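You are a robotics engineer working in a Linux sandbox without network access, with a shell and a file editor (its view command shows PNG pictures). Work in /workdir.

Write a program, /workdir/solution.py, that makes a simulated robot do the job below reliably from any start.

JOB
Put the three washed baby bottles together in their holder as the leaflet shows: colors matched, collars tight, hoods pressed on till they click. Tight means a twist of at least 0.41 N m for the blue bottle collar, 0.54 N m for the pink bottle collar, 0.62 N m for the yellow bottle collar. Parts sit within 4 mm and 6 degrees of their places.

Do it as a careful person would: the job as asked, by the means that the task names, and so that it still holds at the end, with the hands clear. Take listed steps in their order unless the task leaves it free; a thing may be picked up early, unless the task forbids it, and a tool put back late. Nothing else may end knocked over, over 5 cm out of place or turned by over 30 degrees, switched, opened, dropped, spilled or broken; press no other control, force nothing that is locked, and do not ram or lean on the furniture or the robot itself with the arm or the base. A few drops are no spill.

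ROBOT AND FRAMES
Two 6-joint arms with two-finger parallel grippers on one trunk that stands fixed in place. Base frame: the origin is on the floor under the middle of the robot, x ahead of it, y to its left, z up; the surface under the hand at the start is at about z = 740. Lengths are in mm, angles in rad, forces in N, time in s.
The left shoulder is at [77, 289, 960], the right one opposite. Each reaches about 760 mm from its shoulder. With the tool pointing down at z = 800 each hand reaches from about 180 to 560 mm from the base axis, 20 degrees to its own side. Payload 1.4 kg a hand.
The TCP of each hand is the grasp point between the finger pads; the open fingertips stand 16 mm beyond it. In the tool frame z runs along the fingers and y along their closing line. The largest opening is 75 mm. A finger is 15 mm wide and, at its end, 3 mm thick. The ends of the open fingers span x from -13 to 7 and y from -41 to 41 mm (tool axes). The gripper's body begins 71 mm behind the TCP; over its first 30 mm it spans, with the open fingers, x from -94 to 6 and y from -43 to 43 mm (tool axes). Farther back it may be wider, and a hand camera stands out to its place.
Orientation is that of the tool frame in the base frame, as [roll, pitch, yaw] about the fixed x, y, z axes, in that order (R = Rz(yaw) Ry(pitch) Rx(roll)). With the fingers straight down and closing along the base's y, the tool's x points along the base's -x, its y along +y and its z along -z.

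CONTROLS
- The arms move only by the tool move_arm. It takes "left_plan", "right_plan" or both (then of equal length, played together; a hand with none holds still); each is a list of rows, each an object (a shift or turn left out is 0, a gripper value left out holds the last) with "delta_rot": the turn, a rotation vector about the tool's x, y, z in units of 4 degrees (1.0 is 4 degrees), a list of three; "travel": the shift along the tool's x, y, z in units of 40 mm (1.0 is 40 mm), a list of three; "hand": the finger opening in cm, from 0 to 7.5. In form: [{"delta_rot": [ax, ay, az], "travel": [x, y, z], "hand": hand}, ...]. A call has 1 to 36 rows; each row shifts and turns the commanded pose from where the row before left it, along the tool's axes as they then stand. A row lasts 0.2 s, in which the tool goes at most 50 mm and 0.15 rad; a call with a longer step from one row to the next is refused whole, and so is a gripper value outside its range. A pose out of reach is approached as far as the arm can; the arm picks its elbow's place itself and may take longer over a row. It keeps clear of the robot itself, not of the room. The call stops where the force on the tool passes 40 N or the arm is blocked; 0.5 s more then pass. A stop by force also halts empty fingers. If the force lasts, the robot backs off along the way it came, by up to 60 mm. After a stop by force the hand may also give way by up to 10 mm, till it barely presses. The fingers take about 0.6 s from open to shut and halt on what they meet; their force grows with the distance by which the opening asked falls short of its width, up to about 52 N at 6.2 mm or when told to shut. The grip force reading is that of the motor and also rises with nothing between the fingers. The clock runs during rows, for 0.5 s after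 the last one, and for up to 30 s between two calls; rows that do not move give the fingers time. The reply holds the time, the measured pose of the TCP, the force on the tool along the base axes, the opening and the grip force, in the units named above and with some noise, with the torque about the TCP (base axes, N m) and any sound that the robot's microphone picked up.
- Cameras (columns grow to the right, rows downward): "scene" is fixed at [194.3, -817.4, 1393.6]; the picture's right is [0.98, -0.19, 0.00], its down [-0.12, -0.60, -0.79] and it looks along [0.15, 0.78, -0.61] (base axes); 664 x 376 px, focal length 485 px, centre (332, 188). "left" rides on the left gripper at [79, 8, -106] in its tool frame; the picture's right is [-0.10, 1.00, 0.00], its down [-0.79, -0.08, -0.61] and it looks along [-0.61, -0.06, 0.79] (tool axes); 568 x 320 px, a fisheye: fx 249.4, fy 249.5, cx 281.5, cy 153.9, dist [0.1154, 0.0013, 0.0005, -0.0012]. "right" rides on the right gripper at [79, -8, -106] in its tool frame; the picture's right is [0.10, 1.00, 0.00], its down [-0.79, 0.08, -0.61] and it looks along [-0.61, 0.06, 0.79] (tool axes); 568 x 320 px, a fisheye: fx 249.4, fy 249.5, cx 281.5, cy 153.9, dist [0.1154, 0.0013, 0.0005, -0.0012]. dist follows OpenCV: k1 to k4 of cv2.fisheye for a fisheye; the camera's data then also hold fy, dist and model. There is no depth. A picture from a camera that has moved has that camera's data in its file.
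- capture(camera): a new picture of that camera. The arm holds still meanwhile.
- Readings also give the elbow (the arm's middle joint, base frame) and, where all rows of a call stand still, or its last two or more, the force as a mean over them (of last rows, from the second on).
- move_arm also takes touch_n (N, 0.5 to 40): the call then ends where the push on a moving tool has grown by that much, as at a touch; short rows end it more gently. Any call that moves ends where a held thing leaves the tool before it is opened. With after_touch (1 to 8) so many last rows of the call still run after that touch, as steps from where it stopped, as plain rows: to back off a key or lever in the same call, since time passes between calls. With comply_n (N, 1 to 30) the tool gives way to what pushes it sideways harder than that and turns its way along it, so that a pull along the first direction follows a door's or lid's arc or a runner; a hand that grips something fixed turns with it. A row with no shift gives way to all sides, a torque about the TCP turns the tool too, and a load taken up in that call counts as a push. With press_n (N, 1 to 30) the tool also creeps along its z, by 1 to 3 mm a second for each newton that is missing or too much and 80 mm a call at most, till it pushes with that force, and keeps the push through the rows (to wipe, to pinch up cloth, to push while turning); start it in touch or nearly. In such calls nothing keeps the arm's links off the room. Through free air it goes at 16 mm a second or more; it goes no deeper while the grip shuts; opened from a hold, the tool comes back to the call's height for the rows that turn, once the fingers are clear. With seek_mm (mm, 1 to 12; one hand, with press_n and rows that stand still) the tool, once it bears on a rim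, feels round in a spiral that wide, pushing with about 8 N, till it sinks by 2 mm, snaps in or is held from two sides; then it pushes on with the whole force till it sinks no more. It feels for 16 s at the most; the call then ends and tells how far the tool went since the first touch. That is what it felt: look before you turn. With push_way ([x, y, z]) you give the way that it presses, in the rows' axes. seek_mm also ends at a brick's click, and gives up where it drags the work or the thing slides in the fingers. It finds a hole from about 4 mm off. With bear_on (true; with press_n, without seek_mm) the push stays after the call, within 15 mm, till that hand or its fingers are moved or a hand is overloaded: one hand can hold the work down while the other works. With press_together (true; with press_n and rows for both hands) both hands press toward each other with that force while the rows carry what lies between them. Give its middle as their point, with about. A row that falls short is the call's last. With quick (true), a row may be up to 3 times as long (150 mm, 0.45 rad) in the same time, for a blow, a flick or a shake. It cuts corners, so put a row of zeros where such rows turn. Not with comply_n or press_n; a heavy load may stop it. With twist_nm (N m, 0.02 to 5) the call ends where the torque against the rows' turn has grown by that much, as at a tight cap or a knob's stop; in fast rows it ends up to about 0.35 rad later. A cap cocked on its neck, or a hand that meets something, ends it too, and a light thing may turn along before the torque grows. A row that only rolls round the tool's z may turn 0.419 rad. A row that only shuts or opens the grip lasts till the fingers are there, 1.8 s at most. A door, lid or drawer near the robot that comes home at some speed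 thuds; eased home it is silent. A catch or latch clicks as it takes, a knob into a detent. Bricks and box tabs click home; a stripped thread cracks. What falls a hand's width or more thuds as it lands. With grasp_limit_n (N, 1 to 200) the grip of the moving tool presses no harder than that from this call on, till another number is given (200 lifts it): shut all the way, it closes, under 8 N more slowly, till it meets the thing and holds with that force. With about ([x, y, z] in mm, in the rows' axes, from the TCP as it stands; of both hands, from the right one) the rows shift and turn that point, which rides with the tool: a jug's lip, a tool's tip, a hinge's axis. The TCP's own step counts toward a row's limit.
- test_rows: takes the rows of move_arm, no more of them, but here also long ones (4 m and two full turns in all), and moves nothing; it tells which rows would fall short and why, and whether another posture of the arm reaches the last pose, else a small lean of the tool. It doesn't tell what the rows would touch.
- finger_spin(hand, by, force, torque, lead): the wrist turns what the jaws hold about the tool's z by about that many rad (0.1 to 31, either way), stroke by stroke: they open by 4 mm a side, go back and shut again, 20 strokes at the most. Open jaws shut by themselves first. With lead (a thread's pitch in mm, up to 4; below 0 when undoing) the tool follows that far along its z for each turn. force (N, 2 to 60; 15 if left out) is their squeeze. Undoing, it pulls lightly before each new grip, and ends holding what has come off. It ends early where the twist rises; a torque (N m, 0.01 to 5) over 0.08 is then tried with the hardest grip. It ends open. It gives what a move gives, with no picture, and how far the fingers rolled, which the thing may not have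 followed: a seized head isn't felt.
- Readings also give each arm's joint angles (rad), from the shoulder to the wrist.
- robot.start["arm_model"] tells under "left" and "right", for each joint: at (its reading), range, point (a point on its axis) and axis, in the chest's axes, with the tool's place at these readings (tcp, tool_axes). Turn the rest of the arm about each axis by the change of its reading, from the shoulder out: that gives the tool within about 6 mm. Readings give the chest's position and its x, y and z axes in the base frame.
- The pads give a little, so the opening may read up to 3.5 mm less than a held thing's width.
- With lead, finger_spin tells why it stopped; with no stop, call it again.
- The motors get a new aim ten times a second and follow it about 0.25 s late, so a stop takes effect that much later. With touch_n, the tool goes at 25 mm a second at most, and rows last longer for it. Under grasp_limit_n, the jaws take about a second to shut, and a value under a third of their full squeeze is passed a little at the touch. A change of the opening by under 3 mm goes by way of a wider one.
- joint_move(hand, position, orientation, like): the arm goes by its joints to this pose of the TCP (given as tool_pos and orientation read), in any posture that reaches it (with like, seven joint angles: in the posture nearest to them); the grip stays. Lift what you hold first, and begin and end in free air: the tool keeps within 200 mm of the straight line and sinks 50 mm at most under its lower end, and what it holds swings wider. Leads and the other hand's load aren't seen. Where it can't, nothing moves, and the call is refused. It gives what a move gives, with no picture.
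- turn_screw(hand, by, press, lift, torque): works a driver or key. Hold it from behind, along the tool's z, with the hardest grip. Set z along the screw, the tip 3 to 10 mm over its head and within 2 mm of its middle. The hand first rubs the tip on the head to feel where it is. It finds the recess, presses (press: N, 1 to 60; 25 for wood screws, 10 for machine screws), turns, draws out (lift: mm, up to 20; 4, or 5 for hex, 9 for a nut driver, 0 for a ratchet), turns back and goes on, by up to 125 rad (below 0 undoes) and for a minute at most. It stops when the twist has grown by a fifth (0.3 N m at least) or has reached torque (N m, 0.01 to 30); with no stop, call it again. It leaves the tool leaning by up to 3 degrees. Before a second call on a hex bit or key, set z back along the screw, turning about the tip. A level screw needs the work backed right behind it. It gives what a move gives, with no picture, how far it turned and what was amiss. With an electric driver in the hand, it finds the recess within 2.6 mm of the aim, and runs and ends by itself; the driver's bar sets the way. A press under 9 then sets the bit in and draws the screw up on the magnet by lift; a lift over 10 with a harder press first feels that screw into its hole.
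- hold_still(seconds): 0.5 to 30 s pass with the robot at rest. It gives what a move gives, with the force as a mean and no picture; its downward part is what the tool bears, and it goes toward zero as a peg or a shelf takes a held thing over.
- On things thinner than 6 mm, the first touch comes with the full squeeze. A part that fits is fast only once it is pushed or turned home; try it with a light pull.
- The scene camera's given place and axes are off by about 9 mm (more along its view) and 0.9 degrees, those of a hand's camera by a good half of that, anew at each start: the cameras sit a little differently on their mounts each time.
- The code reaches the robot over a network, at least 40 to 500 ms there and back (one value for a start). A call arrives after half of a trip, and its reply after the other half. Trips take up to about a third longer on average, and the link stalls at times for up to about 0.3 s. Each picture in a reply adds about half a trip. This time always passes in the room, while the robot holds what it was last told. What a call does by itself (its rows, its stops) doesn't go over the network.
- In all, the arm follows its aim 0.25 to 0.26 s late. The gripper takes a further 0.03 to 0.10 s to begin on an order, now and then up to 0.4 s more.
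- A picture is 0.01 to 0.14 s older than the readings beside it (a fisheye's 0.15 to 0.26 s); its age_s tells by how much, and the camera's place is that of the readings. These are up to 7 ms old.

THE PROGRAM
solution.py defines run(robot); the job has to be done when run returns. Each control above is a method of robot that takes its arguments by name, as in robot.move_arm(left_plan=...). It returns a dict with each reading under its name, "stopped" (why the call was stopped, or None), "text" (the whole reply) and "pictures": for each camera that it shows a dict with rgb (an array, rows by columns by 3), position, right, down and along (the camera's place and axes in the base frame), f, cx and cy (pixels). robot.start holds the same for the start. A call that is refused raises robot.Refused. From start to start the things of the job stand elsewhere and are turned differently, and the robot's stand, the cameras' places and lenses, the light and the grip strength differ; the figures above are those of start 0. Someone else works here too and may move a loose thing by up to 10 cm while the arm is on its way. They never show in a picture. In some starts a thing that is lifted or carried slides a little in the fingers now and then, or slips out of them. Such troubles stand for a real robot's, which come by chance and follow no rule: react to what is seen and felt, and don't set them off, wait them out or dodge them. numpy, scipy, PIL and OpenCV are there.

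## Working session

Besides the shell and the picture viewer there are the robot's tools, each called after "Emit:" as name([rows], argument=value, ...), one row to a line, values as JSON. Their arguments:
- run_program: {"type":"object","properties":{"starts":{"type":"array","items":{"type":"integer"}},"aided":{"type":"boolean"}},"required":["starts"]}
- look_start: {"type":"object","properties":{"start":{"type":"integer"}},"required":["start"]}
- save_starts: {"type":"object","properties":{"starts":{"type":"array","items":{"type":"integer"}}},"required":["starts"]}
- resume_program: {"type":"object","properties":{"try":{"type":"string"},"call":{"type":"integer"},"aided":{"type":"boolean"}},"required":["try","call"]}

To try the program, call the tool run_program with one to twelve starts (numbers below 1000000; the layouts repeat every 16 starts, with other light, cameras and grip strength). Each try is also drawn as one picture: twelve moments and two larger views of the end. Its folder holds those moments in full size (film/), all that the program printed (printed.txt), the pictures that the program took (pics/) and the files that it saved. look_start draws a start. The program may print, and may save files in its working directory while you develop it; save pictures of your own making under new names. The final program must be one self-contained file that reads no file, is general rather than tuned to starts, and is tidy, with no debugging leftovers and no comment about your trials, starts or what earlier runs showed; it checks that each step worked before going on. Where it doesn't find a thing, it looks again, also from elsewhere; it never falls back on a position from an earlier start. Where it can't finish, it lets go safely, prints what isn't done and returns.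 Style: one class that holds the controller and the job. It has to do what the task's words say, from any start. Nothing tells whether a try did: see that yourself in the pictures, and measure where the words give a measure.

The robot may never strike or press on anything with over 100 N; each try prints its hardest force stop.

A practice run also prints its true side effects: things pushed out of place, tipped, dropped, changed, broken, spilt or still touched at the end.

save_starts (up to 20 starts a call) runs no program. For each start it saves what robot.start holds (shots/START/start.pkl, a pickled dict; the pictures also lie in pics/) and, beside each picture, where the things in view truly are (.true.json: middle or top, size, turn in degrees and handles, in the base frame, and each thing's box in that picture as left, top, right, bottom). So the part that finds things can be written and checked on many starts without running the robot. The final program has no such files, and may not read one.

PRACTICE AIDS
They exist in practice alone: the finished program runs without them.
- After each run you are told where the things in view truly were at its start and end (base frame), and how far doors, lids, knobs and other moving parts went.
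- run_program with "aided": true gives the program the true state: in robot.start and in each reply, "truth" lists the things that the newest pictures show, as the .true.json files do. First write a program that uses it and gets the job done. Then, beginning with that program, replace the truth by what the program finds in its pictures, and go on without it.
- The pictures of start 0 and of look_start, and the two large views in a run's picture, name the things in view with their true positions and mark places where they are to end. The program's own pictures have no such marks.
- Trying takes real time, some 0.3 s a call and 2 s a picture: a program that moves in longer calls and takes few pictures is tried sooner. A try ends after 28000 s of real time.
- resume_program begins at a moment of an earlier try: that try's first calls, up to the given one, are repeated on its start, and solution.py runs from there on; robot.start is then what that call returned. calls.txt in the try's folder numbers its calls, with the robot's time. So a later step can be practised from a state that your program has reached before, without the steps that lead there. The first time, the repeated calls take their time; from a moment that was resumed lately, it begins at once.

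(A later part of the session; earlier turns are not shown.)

```bash
cd /workdir; ls; ls src tools runs; cat src/a_head.py src/a_const.py src/a_init.py
```

```text
pics
runs
shots
solution.py
src
start0
tools
view
runs:
002_start1
003_start0
004_start0
004_start5
005_start0
006_start0
007_start0
008_start0
009_start0
010_start0
011_start0
012_start0
013_start0
014_start0
015_start0
016_start7
017_start0
017_start5
018_start0
019_start0
020_start0
020_start12
020_start2
020_start6
020_start7
020_start9

src:
__pycache__
a_const.py
a_head.py
a_init.py
b_kin.py
c_motion.py
d_pictures.py
e_parts.py
f_search.py
main.py

tools:
__pycache__
ba.py
build.py
cal.py
dev.py
evalfit.py
evalsearch.py
fit.py
lag.py
lib.py
montage.py
shots.py
stiff.py
"""Puts three baby bottles together in their holder, guided by the two hand cameras.

Lengths are in mm and angles in rad. A pose is a 4 x 4 matrix in the table's frame; a part's pose
has its origin at the middle of its foot and its z along the part's axis.
"""
from itertools import combinations, permutations, product
from types import SimpleNamespace

import cv2
import numpy as np
from numpy.linalg import inv, norm
from scipy.ndimage import gaussian_filter1d
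from scipy.spatial.transform import Rotation

HANDS = ("left", "right")
SIDE = {"left": 1, "right": -1}
OTHER = {"left": "right", "right": "left"}
JOINTS = [0, 1, 3, 4, 5, 6]
EX, EY, EZ = np.eye(3)
TABLE = 740.0

STIFFNESS = np.array([80.0, 80, 80, 10, 10, 10])
FRICTION_LAG = np.array([4.0, 11, 10, 9, 6, 6]) / 1000
GEAR_PLAY = 0.003
LINK_WEIGHTS = np.array([0.0, 12, 9, 4.5, 4, 6])

# An arm's errors: shift and turn of its base; per joint an offset, a sag per N m and the play of
# its gear; shift and turn of the camera on its mount. Expected values and their spreads.
ERROR_MEAN = np.r_[np.zeros(12), np.radians([0, 0.05, 0.04, 0.5, 1, 0, -0.15, -0.03, 0, 0, -0.07, -0.04]),
                   np.zeros(6)]
ERROR_SPREAD = np.r_[15, 10, 8, np.radians([0.7, 1, 0.5, 0.3, 0.6, 0.6, 3, 1.5, 3]),
                     np.radians([0.001, 0.03, 0.03, 0.4, 0.5, 0.3, 0.05, 0.04, 0.03, 0.04, 0.05, 0.05]),
                     5, 5, 5, np.radians([0.4, 0.4, 0.4])]
JITTER = np.radians([0.05, 0.02, 0.02, 0.035, 0.04, 0.04])

# Where the right hand looks from (x, y, z, heading, tilt, lean to the side); the left mirrors it.
SURVEY = [(300, -330, 940, -0.3, -0.25, 0), (430, -280, 930, -0.8, 0.3, 0.2), (570, -340, 925, -0.1, 0.55, 0),
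          (500, -400, 930, 1.1, 0.45, 0), (480, -220, 930, 1.5, 0.35, -0.2), (590, -170, 925, 0.3, 0.7, 0),
          (450, -120, 930, 0.1, 0.2, 0.25), (310, -130, 950, 1.0, 0.0, 0), (340, -200, 980, 0.0, -0.05, -0.2),
          (320, -400, 980, 0.7, 0.3, 0)]

#CONSTANTS


def unit(v):
    v = np.asarray(v, float)
    return v / (norm(v, axis=-1, keepdims=True) + 1e-12)


def rot(vector):
    return Rotation.from_rotvec(vector).as_matrix()


def rotvec(matrix):
    return Rotation.from_matrix(matrix).as_rotvec()


def frame(axes, origin):
    pose = np.eye(4)
    pose[:3, :3], pose[:3, 3] = axes, origin
    return pose


def apply(pose, points):
    return np.asarray(points, float) @ pose[:3, :3].T + pose[:3, 3]


def shifted(pose, by):
    return frame(pose[:3, :3], pose[:3, 3] + by)


def turned(pose, vector, about):
    axes = rot(vector)
    return frame(axes, about - axes @ about) @ pose


def hand_pose(position, heading, tilt):
    """Fingers down, closing line level, the tips leaning by tilt toward heading."""
    return frame(rot(heading * EZ) @ rot(-tilt * EY) @ np.diag([-1.0, 1, -1]), position)


def between(a, b, step=40.0, turn=0.13):
    """Poses after a, up to and including b, that start and end gently."""
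    shift, spin = b[:3, 3] - a[:3, 3], rotvec(b[:3, :3] @ a[:3, :3].T)
    count = int(np.ceil(1.3 * max(norm(shift) / step, norm(spin) / turn, 0.1)))
    even = np.arange(1, count + 1) / count
    return [frame(rot(spin * s) @ a[:3, :3], a[:3, 3] + shift * s)
            for s in even - 0.1 * np.sin(2 * np.pi * even)]


def nudge(twist):
    return frame(rot(twist[3:]), twist[:3])


def displaced(pose, twist):
    """The pose shifted, and turned about its own origin, along the axes that it is given in."""
    return frame(rot(twist[3:]) @ pose[:3, :3], pose[:3, 3] + twist[:3])


def carry(lever):
    """Maps a body's small shift and turn at one point to those at a point that lies lever farther."""
    matrix = np.eye(6)
    matrix[:3, 3:] = np.cross(np.eye(3), lever).T
    return matrix


def both(axes):
    return np.kron(np.eye(2), axes)


#HELPERS
# Half sections of the round parts: radius, height, and whether that corner shows as a line.
PROFILES = {
    "cup": [(0, 0, 0), (30, 0, 0), (31.4, 35.6, 1), (26.7, 34, 1), (27, 6, 0), (0, 6, 0)],
    "bottle": [(0, 0, 0), (25.5, 0, 0), (26, 55, 1), (26, 72, 1), (26, 77, 0), (21.8, 84.3, 0), (17.4, 93, 0),
               (17.4, 104.6, 1), (15.6, 104.6, 1), (15, 93, 0), (0, 93, 0)],
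    "vent": [(0, 0, 0), (3.7, 0, 0), (3.7, 62, 0), (17, 62, 0), (17, 65, 1), (8.5, 65, 0), (8.5, 75, 1), (0, 75, 0)],
    "nipple": [(0, 0, 0), (17.1, 0, 0), (17.3, 2, 0), (13.6, 3, 0), (14, 12, 0), (11.7, 18, 0), (4.2, 24, 0),
               (5.2, 27, 0), (5.4, 31.7, 0), (4.1, 36, 0), (0, 37, 0)],
    "collar": [(20, 0, 0), (24.5, 0, 0), (24.7, 13, 1), (21, 13, 0), (21.5, 19.7, 1), (14, 19.7, 1), (14.5, 18.5, 0),
               (20, 18, 0)],
    "hood": [(0, 0, 0), (24.4, 0, 0), (24.6, 23, 0), (21.8, 39.3, 0), (15.4, 45.1, 0), (8.2, 47.4, 0), (0, 48, 0)],
}
CUP_PITCH = 88.0

# Convex bodies of a hand in the tool's frame as rows (a, b, c, d) of a x + b y + c z <= d; the
# finger is the one on the +y side, with the gripper shut.
FINGER_PLANES = np.array([[0, -1, 0, 0], [0, 0.96, 0.28, 7.4], [1, 0, 0, 8], [-0.81, 0, 0.58, 15.8],
                          [0, 0, 1, 15], [0, 0, -1, 75]])
BODY_PLANES = np.array([[1, 0, 0, 8], [-1, 0, 0, 90], [0, 1, 0, 50], [0, -1, 0, 50], [0, 0, 1, -62],
                        [0, 0, -1, 220]])

# Brightness and two colour contrasts from red, green and blue.
OPPONENTS = np.float32([[1 / 3, 1.2, 0.7], [1 / 3, -1.2, 0.7], [1 / 3, 0, -1.4]])

COLOURS = ("blue", "pink", "yellow")
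HUES = {"blue": 212, "pink": 346, "yellow": 45, "amber": 37, "green": 145}

# Per kind: least and usual saturation, a point (radius, height) of its coloured side, and how far
# above the table its foot is at the start.
LOOKS = {"hood": (0.1, 0.24, (21, 36), 0), "collar": (0.22, 0.42, (23, 12), 0), "bottle": (0.22, 0.42, (26, 63), 0),
         "nipple": (0.3, 0.5, (13, 12), 0), "vent": (0.22, 0.42, (7, 69), 12)}
WORK_AREA = np.array([[150.0, -540], [820, 480]])
class Unfinished(Exception):
    """A step of the job that could not be done."""


class BottleAssembler:
    """Controller and job. One Kalman filter holds the arms' errors and the poses of all parts."""

    def __init__(self, robot):
        self.robot = robot
        self.reading = robot.start
        self.mean, self.cov = np.zeros(0), np.zeros((0, 0))
        self.arms = {hand: self.make_arm(hand) for hand in HANDS}
        self.shapes = {kind: self.make_shape(kind) for kind in PROFILES}
        self.parts = []

    # ---------------------------------------------------------------- filter

    def add_unknowns(self, mean, spread):
        size = len(self.mean)
        self.mean = np.r_[self.mean, mean]
        self.cov = np.pad(self.cov, (0, len(mean)))
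        self.cov[size:, size:] = np.diag(np.square(spread))
        return np.arange(size, len(self.mean))

    def learn(self, slope, surprise, noise):
        """Takes in a measurement that exceeds its prediction by surprise."""
        shared = self.cov @ slope.T
        gain = shared @ inv(slope @ shared + noise)
        self.mean = self.mean + gain @ surprise
        self.cov = self.cov - gain @ shared.T
        self.cov = (self.cov + self.cov.T) / 2
```

```bash
cd /workdir; cat src/b_kin.py src/c_motion.py src/d_pictures.py
```

```text
    # ---------------------------------------------------------------- kinematics

    def make_arm(self, hand):
        """The arm's geometry with all joints at zero, and its state."""
        model, chest = self.reading["arm_model"][hand], np.array(self.reading["chest position"])
        pose, points, axes = np.eye(4), [], []
        for j in JOINTS:
            points.append(apply(pose, chest + model["point"][j]))
            axes.append(np.round(pose[:3, :3] @ model["axis"][j]))
            pose = pose @ turned(np.eye(4), -model["at"][j] * unit(model["axis"][j]), chest + model["point"][j])
        zero = pose @ frame(np.transpose(model["tool_axes"]), chest + model["tcp"])
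        zero[:3, :3] = np.round(zero[:3, :3])
        points = np.array(points)
        points[:, 1] = points[0, 1]
        points[4] = points[5] = points[3] + (zero[2, 3] - points[3, 2]) * EZ
        arm = SimpleNamespace(
            name=hand, side=SIDE[hand], points=points, axes=np.array(axes), zero=zero,
            limits=np.array(model["range"])[JOINTS], wrist=apply(inv(zero), points[5]),
            errors=self.add_unknowns(ERROR_MEAN, ERROR_SPREAD), jitter=self.add_unknowns(np.zeros(6), JITTER),
            play=np.zeros(6), bias=np.zeros(6), held=None)
        arm.aim = self.read_pose(hand)
        arm.q = self.joints(arm, arm.aim)
        arm.mount = inv(arm.aim) @ self.read_camera(self.reading["pictures"][hand])
        return arm

    @staticmethod
    def chain(arm, q):
        """The tool's pose at joint angles q, and a point and the direction of each joint's axis."""
        axes, origin, points, lines = np.eye(3), np.zeros(3), [], []
        for point, line, turn in zip(arm.points, arm.axes, rot(arm.axes * q[:, None])):
            points.append(origin + axes @ point)
            lines.append(axes @ line)
            axes = axes @ turn
            origin = points[-1] - axes @ point
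        return frame(axes, origin) @ arm.zero, np.array(points), np.array(lines)

    @staticmethod
    def joints(arm, pose):
        """Joint angles that give the pose, elbow up; the arm is straight where the pose is too far."""
        wrist = apply(pose, arm.wrist) - arm.points[0]
        heading = np.arctan2(wrist[1], wrist[0])
        out = np.array([np.cos(heading), np.sin(heading), 0])
        x, z = pose[:3, 0], pose[:3, 2]
        pitch = np.arctan2(z @ out, z[2]) % (2 * np.pi)
        swing = np.arccos(np.clip(-arm.side * (z[1] * out[0] - z[0] * out[1]), -1, 1))
        level = out * np.cos(pitch) - EZ * np.sin(pitch)
        roll = arm.side * np.arctan2(pose[:3, 1] @ level, x @ level)
        shoulder, upper, fore, last = (complex(d[2], d[0]) for d in np.diff(arm.points[:5], axis=0))
        span = complex(wrist[2], wrist @ out) - shoulder - last * np.exp(1j * pitch)
        cosine = (abs(span) ** 2 - abs(upper) ** 2 - abs(fore) ** 2) / (2 * abs(upper) * abs(fore))
        elbow = np.arccos(np.clip(cosine, -1, 1)) - np.angle(fore / upper)
        lift = np.angle(span / (upper + fore * np.exp(1j * elbow)))
        return np.array([-arm.side * heading, lift, elbow, pitch - lift - elbow, swing, roll])

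    def loads(self, arm, q):
        """Roughly the torque of the arm's own weight on each joint, in N m."""
        tool, points, lines = self.chain(arm, q)
        centres = np.vstack([(points[:4] + points[1:5]) / 2, points[5], apply(tool, [-43, 0, -90])])
        weights = LINK_WEIGHTS[:, None]
        levers = np.cumsum((centres * weights)[::-1], 0)[::-1] - np.cumsum(weights[::-1], 0)[::-1] * points
        return (levers[:, 0] * lines[:, 1] - levers[:, 1] * lines[:, 0]) / 1000

    def base(self, arm):
        error = self.mean[arm.errors]
        return shifted(turned(np.eye(4), error[3:6], arm.points[0]), error[:3])

    def joint_errors(self, arm, loads, play, jitter):
        offset, sag, gear = self.mean[arm.errors[6:24]].reshape(3, 6)
        return offset + sag * loads + gear * play + self.mean[jitter]

    def posture(self, arm, q=None):
        q = arm.q if q is None else q
        return SimpleNamespace(arm=arm, q=q, loads=self.loads(arm, q), play=arm.play, jitter=arm.jitter)

    def true_tool(self, posture):
        """Where the tool truly is in a posture, and how its shift and turn depend on the unknowns."""
        arm, base = posture.arm, self.base(posture.arm)
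        tool, points, lines = self.chain(
            arm, posture.q + self.joint_errors(arm, posture.loads, posture.play, posture.jitter))
        by_joint = both(base[:3, :3]) @ np.vstack([np.cross(lines, tool[:3, 3] - points).T, lines.T])
        tool = base @ tool
        slope = np.zeros((6, len(self.mean)))
        slope[:, arm.errors[:24]] = np.hstack([
            carry(tool[:3, 3] - arm.points[0]), by_joint, by_joint * posture.loads, by_joint * posture.play])
        slope[:, posture.jitter] = by_joint
        return tool, slope

    def true_camera(self, posture):
        arm = posture.arm
        tool, slope = self.true_tool(posture)
        camera = tool @ arm.mount @ nudge(self.mean[arm.errors[24:]])
        slope = carry(camera[:3, 3] - tool[:3, 3]) @ slope
        slope[:, arm.errors[24:]] = both(camera[:3, :3])
        return camera, slope

    def tool(self, arm):
        return self.true_tool(self.posture(arm))[0]

    def solve(self, arm, goal):
        """The joint readings, gear play aside, at which the tool truly is at goal."""
        q = self.joints(arm, inv(self.base(arm)) @ goal)
        return q - self.joint_errors(arm, self.loads(arm, q - self.mean[arm.errors[6:12]]), 0, arm.jitter)

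    def leeway(self, arm, goal):
        """How far the joints stay from their limits and the elbow from being straight at goal."""
        q = self.joints(arm, inv(self.base(arm)) @ goal) - self.mean[arm.errors[6:12]]
        return min((q - arm.limits[:, 0]).min(), (arm.limits[:, 1] - q).min(), (q[2] - 0.25) / 4)

    # ---------------------------------------------------------------- motion

    def read(self, arm, name):
        return np.array(self.reading[f"{arm.name}_{name}"])

    def read_pose(self, hand):
        axes = Rotation.from_euler("xyz", self.reading[f"{hand}_orientation"]).as_matrix()
        return frame(axes, self.reading[f"{hand}_tool_pos"])

    def take_reading(self, reply):
        self.reading = reply
        for arm in self.arms.values():
            q = self.joints(arm, self.read_pose(arm.name))
            arm.play = np.clip(arm.play + (q - arm.q) / GEAR_PLAY, -1, 1)
            arm.q = q

    def send(self, aims, **options):
        """Plays commanded poses, a list for each hand; a number among them sets the opening."""
        plans = {}
        for hand, steps in aims.items():
            arm, rows = self.arms[hand], []
            for step in steps:
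                if np.isscalar(step):
                    rows.append({"hand": step / 10})
                    continue
                shift, spin = step[:3, 3] - arm.aim[:3, 3], rotvec(arm.aim[:3, :3].T @ step[:3, :3])
                count = int(max(norm(shift) / 49, norm(spin) / 0.148)) + 1
                for i in range(count):
                    axes = arm.aim[:3, :3] @ rot(spin * i / count)
                    rows.append({"travel": (shift @ axes / count / 40).tolist(),
                                 "delta_rot": (np.degrees(spin) / count / 4).tolist()})
                arm.aim = step
            plans[hand] = rows
        length = max(map(len, plans.values()))
        for first in range(0, length, 36):
            reply = self.robot.move_arm(**options, **{
                f"{hand}_plan": (rows + [{"travel": [0, 0, 0]}] * (length - len(rows)))[first:first + 36]
                for hand, rows in plans.items()})
            self.take_reading(reply)
            if reply["stopped"]:
                for hand in plans:
                    self.arms[hand].aim = self.read_pose(hand)
                    self.arms[hand].bias = np.zeros(6)
                return False
        return True

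    def lead(self, arm):
        """How far each joint's command lies ahead of the joint."""
        return self.joints(arm, arm.aim) - arm.q - arm.bias

    def aims_along(self, arm, path):
        """Commanded poses that take the tool along true poses in spite of friction and gear play."""
        gear = self.mean[arm.errors[18:24]]
        links, lead, play, aims = arm.q + gear * arm.play, self.lead(arm), arm.play, []
        for pose in path:
            change = self.solve(arm, pose) - links
            tool, points, lines = self.chain(arm, links)
            by_joint = np.cross(lines, tool[:3, 3] - points).T
            idle = change * (abs(change) < [0, 0, 0, 0.005, 0.005, 0.005])
            change += np.r_[np.linalg.solve(by_joint[:, :3], by_joint @ idle), 0, 0, 0] - idle
            way = np.sign(change) * (abs(change) > 0.0005)
            links = links + change * abs(way)
            lead = np.where(way, way * np.clip(way * lead, 0.8 * FRICTION_LAG, 2.5 * FRICTION_LAG), lead)
            play = np.where(way, way, play)
            aims.append(self.chain(arm, links - gear * play + lead + arm.bias)[0])
        return aims

    def move_hands(self, goals, step=40.0, turn=0.13):
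        """Takes each hand through its true poses in free air; False if something stopped it."""
        aims, before = {}, {}
        for hand, poses in goals.items():
            arm = self.arms[hand]
            path = [self.tool(arm)]
            for pose in poses:
                path += between(path[-1], pose, step, turn)
            aims[hand] = self.aims_along(arm, path[1:])
            before[hand] = self.solve(arm, path[-1]) - self.solve(arm, path[max(0, len(path) - 3)])
        if not self.send({hand: steps + steps[-1:] for hand, steps in aims.items()}):
            return False
        for hand, last in before.items():
            arm = self.arms[hand]
            ran = abs(last) > 0.01
            arm.bias += 0.4 * ran * (self.lead(arm) - np.sign(last) * FRICTION_LAG)
            arm.play = np.where(ran, np.sign(last), arm.play)
        return True

    def move(self, arm, *poses, **pace):
        return self.move_hands({arm.name: poses}, **pace)

    def settle(self, arm, goal, within=0.7, tries=4):
        for _ in range(tries):
            if norm(self.tool(arm)[:3, 3] - goal[:3, 3]) < within or not self.move(arm, goal, step=6):
                break

    def grip(self, arm, opening):
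        self.send({arm.name: [opening]})
        return float(self.read(arm, "gripper_width"))

    # ---------------------------------------------------------------- pictures

    @staticmethod
    def read_camera(picture):
        u, _, vt = np.linalg.svd(np.transpose([picture["right"], picture["down"], picture["along"]]))
        return frame(u @ vt, picture["position"])

    def look(self, arm):
        """A new picture from the hand's camera, with the postures of both arms."""
        picture = self.robot.capture(camera=arm.name)["pictures"][arm.name]
        arm.jitter = self.add_unknowns(np.zeros(6), JITTER)
        postures = {hand: self.posture(each) for hand, each in self.arms.items()}
        postures[arm.name] = self.posture(arm, self.joints(arm, self.read_camera(picture) @ inv(arm.mount)))
        image = np.ascontiguousarray(picture["rgb"], np.float32) / 255
        return SimpleNamespace(
            postures=postures, posture=postures[arm.name], image=image, grain=self.grain(image),
            openings={hand: float(self.read(each, "gripper_width")) for hand, each in self.arms.items()},
            focal=np.array([picture["f"], picture["fy"]]), centre=np.array([picture["cx"], picture["cy"]]),
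            bend=np.r_[picture["dist"][::-1], 1])

    @staticmethod
    def grain(image):
        """The edges' direction at each pixel, as cosine and sine of twice its angle; 0 where there is none."""
        tone = cv2.GaussianBlur(np.sqrt(image), (0, 0), 0.7) @ OPPONENTS
        dx, dy = (cv2.Sobel(tone, -1, *order, scale=1 / 8) for order in ((1, 0), (0, 1)))
        xx, yy, xy = (cv2.GaussianBlur(each.sum(2), (0, 0), 0.7) for each in (dx * dx, dy * dy, dx * dy))
        return np.dstack([xx - yy, 2 * xy]) / (xx + yy + np.float32(0.012 ** 2))[..., None]

    def camera(self, view):
        return self.true_camera(view.posture)[0]

    @staticmethod
    def project(view, camera, points):
        local = (points - camera[:3, 3]) @ camera[:3, :3]
        radius = np.hypot(local[..., 0], local[..., 1]) + 1e-9
        angle = np.minimum(np.arctan2(radius, local[..., 2]), 1.6)
        return view.centre + view.focal * local[..., :2] * (angle * np.polyval(view.bend, angle ** 2) / radius)[..., None]

    @staticmethod
    def rays(view, pixels):
        """Directions of pixels in the camera's frame."""
        flat = (pixels - view.centre) / view.focal
        angles = np.linspace(0, 1.5, 400)
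        angle = np.interp(norm(flat, axis=-1), angles * np.polyval(view.bend, angles ** 2), angles)[..., None]
        return np.concatenate([unit(flat) * np.sin(angle), np.cos(angle)], -1)

    @staticmethod
    def sample(image, pixels):
        pixels = np.asarray(pixels, np.float32)
        return cv2.remap(image, pixels[..., 0], pixels[..., 1], cv2.INTER_LINEAR, borderMode=cv2.BORDER_REPLICATE)

    @staticmethod
    def inside(view, pixels, border=4):
        return np.all((pixels > border) & (pixels < np.array(view.image.shape[1::-1]) - 1 - border), -1)

    def behind_hands(self, view, eye, points, margin=1.5):
        """Which points the fingers or the body of a hand hide from eye."""
        hidden = np.zeros(len(points), bool)
        for hand, posture in view.postures.items():
            to_tool = inv(self.true_tool(posture)[0])
            start, ends = apply(to_tool, eye), apply(to_tool, points)
            finger = FINGER_PLANES + np.outer(FINGER_PLANES[:, 1], [0, 0, 0, view.openings[hand] / 2])
            for planes in (finger, finger * [1, -1, 1, 1], BODY_PLANES):
                room = planes[:, 3] + margin * (planes[:, 1] ** 2 != 1) - planes[:, :3] @ start
                rate = (ends - start) @ planes[:, :3].T
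                crossing = room / np.where(rate == 0, 1e-9, rate)
                enter = np.where(rate < 0, crossing, 0).max(1, initial=0)
                hidden |= enter < np.where(rate >= 0, crossing, 1).min(1, initial=1)
        return hidden

    # ---------------------------------------------------------------- calibration

    def survey(self):
        """Pictures of the work place from all sides, each hand on its own half."""
        views, mounts = [], {hand: [] for hand in HANDS}
        for x, y, z, heading, tilt, lean in SURVEY:
            self.move_hands({
                hand: [hand_pose([x, -arm.side * y, z], -arm.side * heading, tilt)
                       @ frame(rot(arm.side * lean * EX), 0)] for hand, arm in self.arms.items()})
            self.take_reading(self.robot.hold_still(seconds=0.5))
            views += [self.look(arm) for arm in self.arms.values()]
        return views

    def features(self, view):
        grey = np.uint8(255 * cv2.cvtColor(view.image, cv2.COLOR_RGB2GRAY))
        keys, marks = cv2.SIFT_create(1200, 3, 0.015, enable_precise_upscale=True).detectAndCompute(grey, None)
        rays, camera = self.rays(view, np.array([key.pt for key in keys])), self.camera(view)
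        free = ~self.behind_hands(view, camera[:3, 3], apply(camera, 500 * rays), margin=8)
        return rays[free], np.sqrt(marks / marks.sum(1, keepdims=True))[free]

    def calibrate(self, views):
        """Finds the arms' errors for which the rays to features seen in two pictures meet."""
        features, pairs = [self.features(view) for view in views], []
        for i, j in combinations(range(len(views)), 2):
            unlike = 1 - features[i][1] @ features[j][1].T
            best = unlike.argmin(1)
            first, second = np.partition(unlike, 1, 1)[:, :2].T
            good = (first < 0.55 * second) & (unlike.argmin(0)[best] == np.arange(len(best)))
            if good.sum() >= 12:
                pairs.append((i, j, features[i][0][good], features[j][0][best[good]]))
        prior_mean, prior = self.mean.copy(), inv(self.cov)
        for scale in np.r_[np.geomspace(0.06, 0.002, 14), [0.002] * 6]:
            cameras, slopes = zip(*(self.true_camera(view.posture) for view in views))
            weight, pull = np.zeros((6 * len(views),) * 2), np.zeros(6 * len(views))
            for i, j, u, v in pairs:
                u, v = u @ cameras[i][:3, :3].T, v @ cameras[j][:3, :3].T
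                span = cameras[j][:3, 3] - cameras[i][:3, 3]
                normal, by_u, by_v = np.cross(u, v), np.cross(v, span), np.cross(span, u)
                size = np.sqrt((by_u ** 2 + by_v ** 2).sum(1))[:, None]
                miss = normal @ span / size[:, 0]
                by_span = normal / size - np.outer(miss, span) / (span @ span)
                slope = np.hstack([-by_span, np.cross(u, by_u) / size, by_span, np.cross(v, by_v) / size])
                trust = slope.T / (scale * (1 + (miss / scale) ** 2)) ** 2 / (1 + len(miss) / 150)
                index = np.r_[6 * i:6 * i + 6, 6 * j:6 * j + 6]
                weight[np.ix_(index, index)] += trust @ slope
                pull[index] -= trust @ miss
            slopes = np.vstack(slopes)
            self.cov = inv(prior + slopes.T @ weight @ slopes)
            self.mean = self.mean + self.cov @ (slopes.T @ pull + prior @ (prior_mean - self.mean))
```

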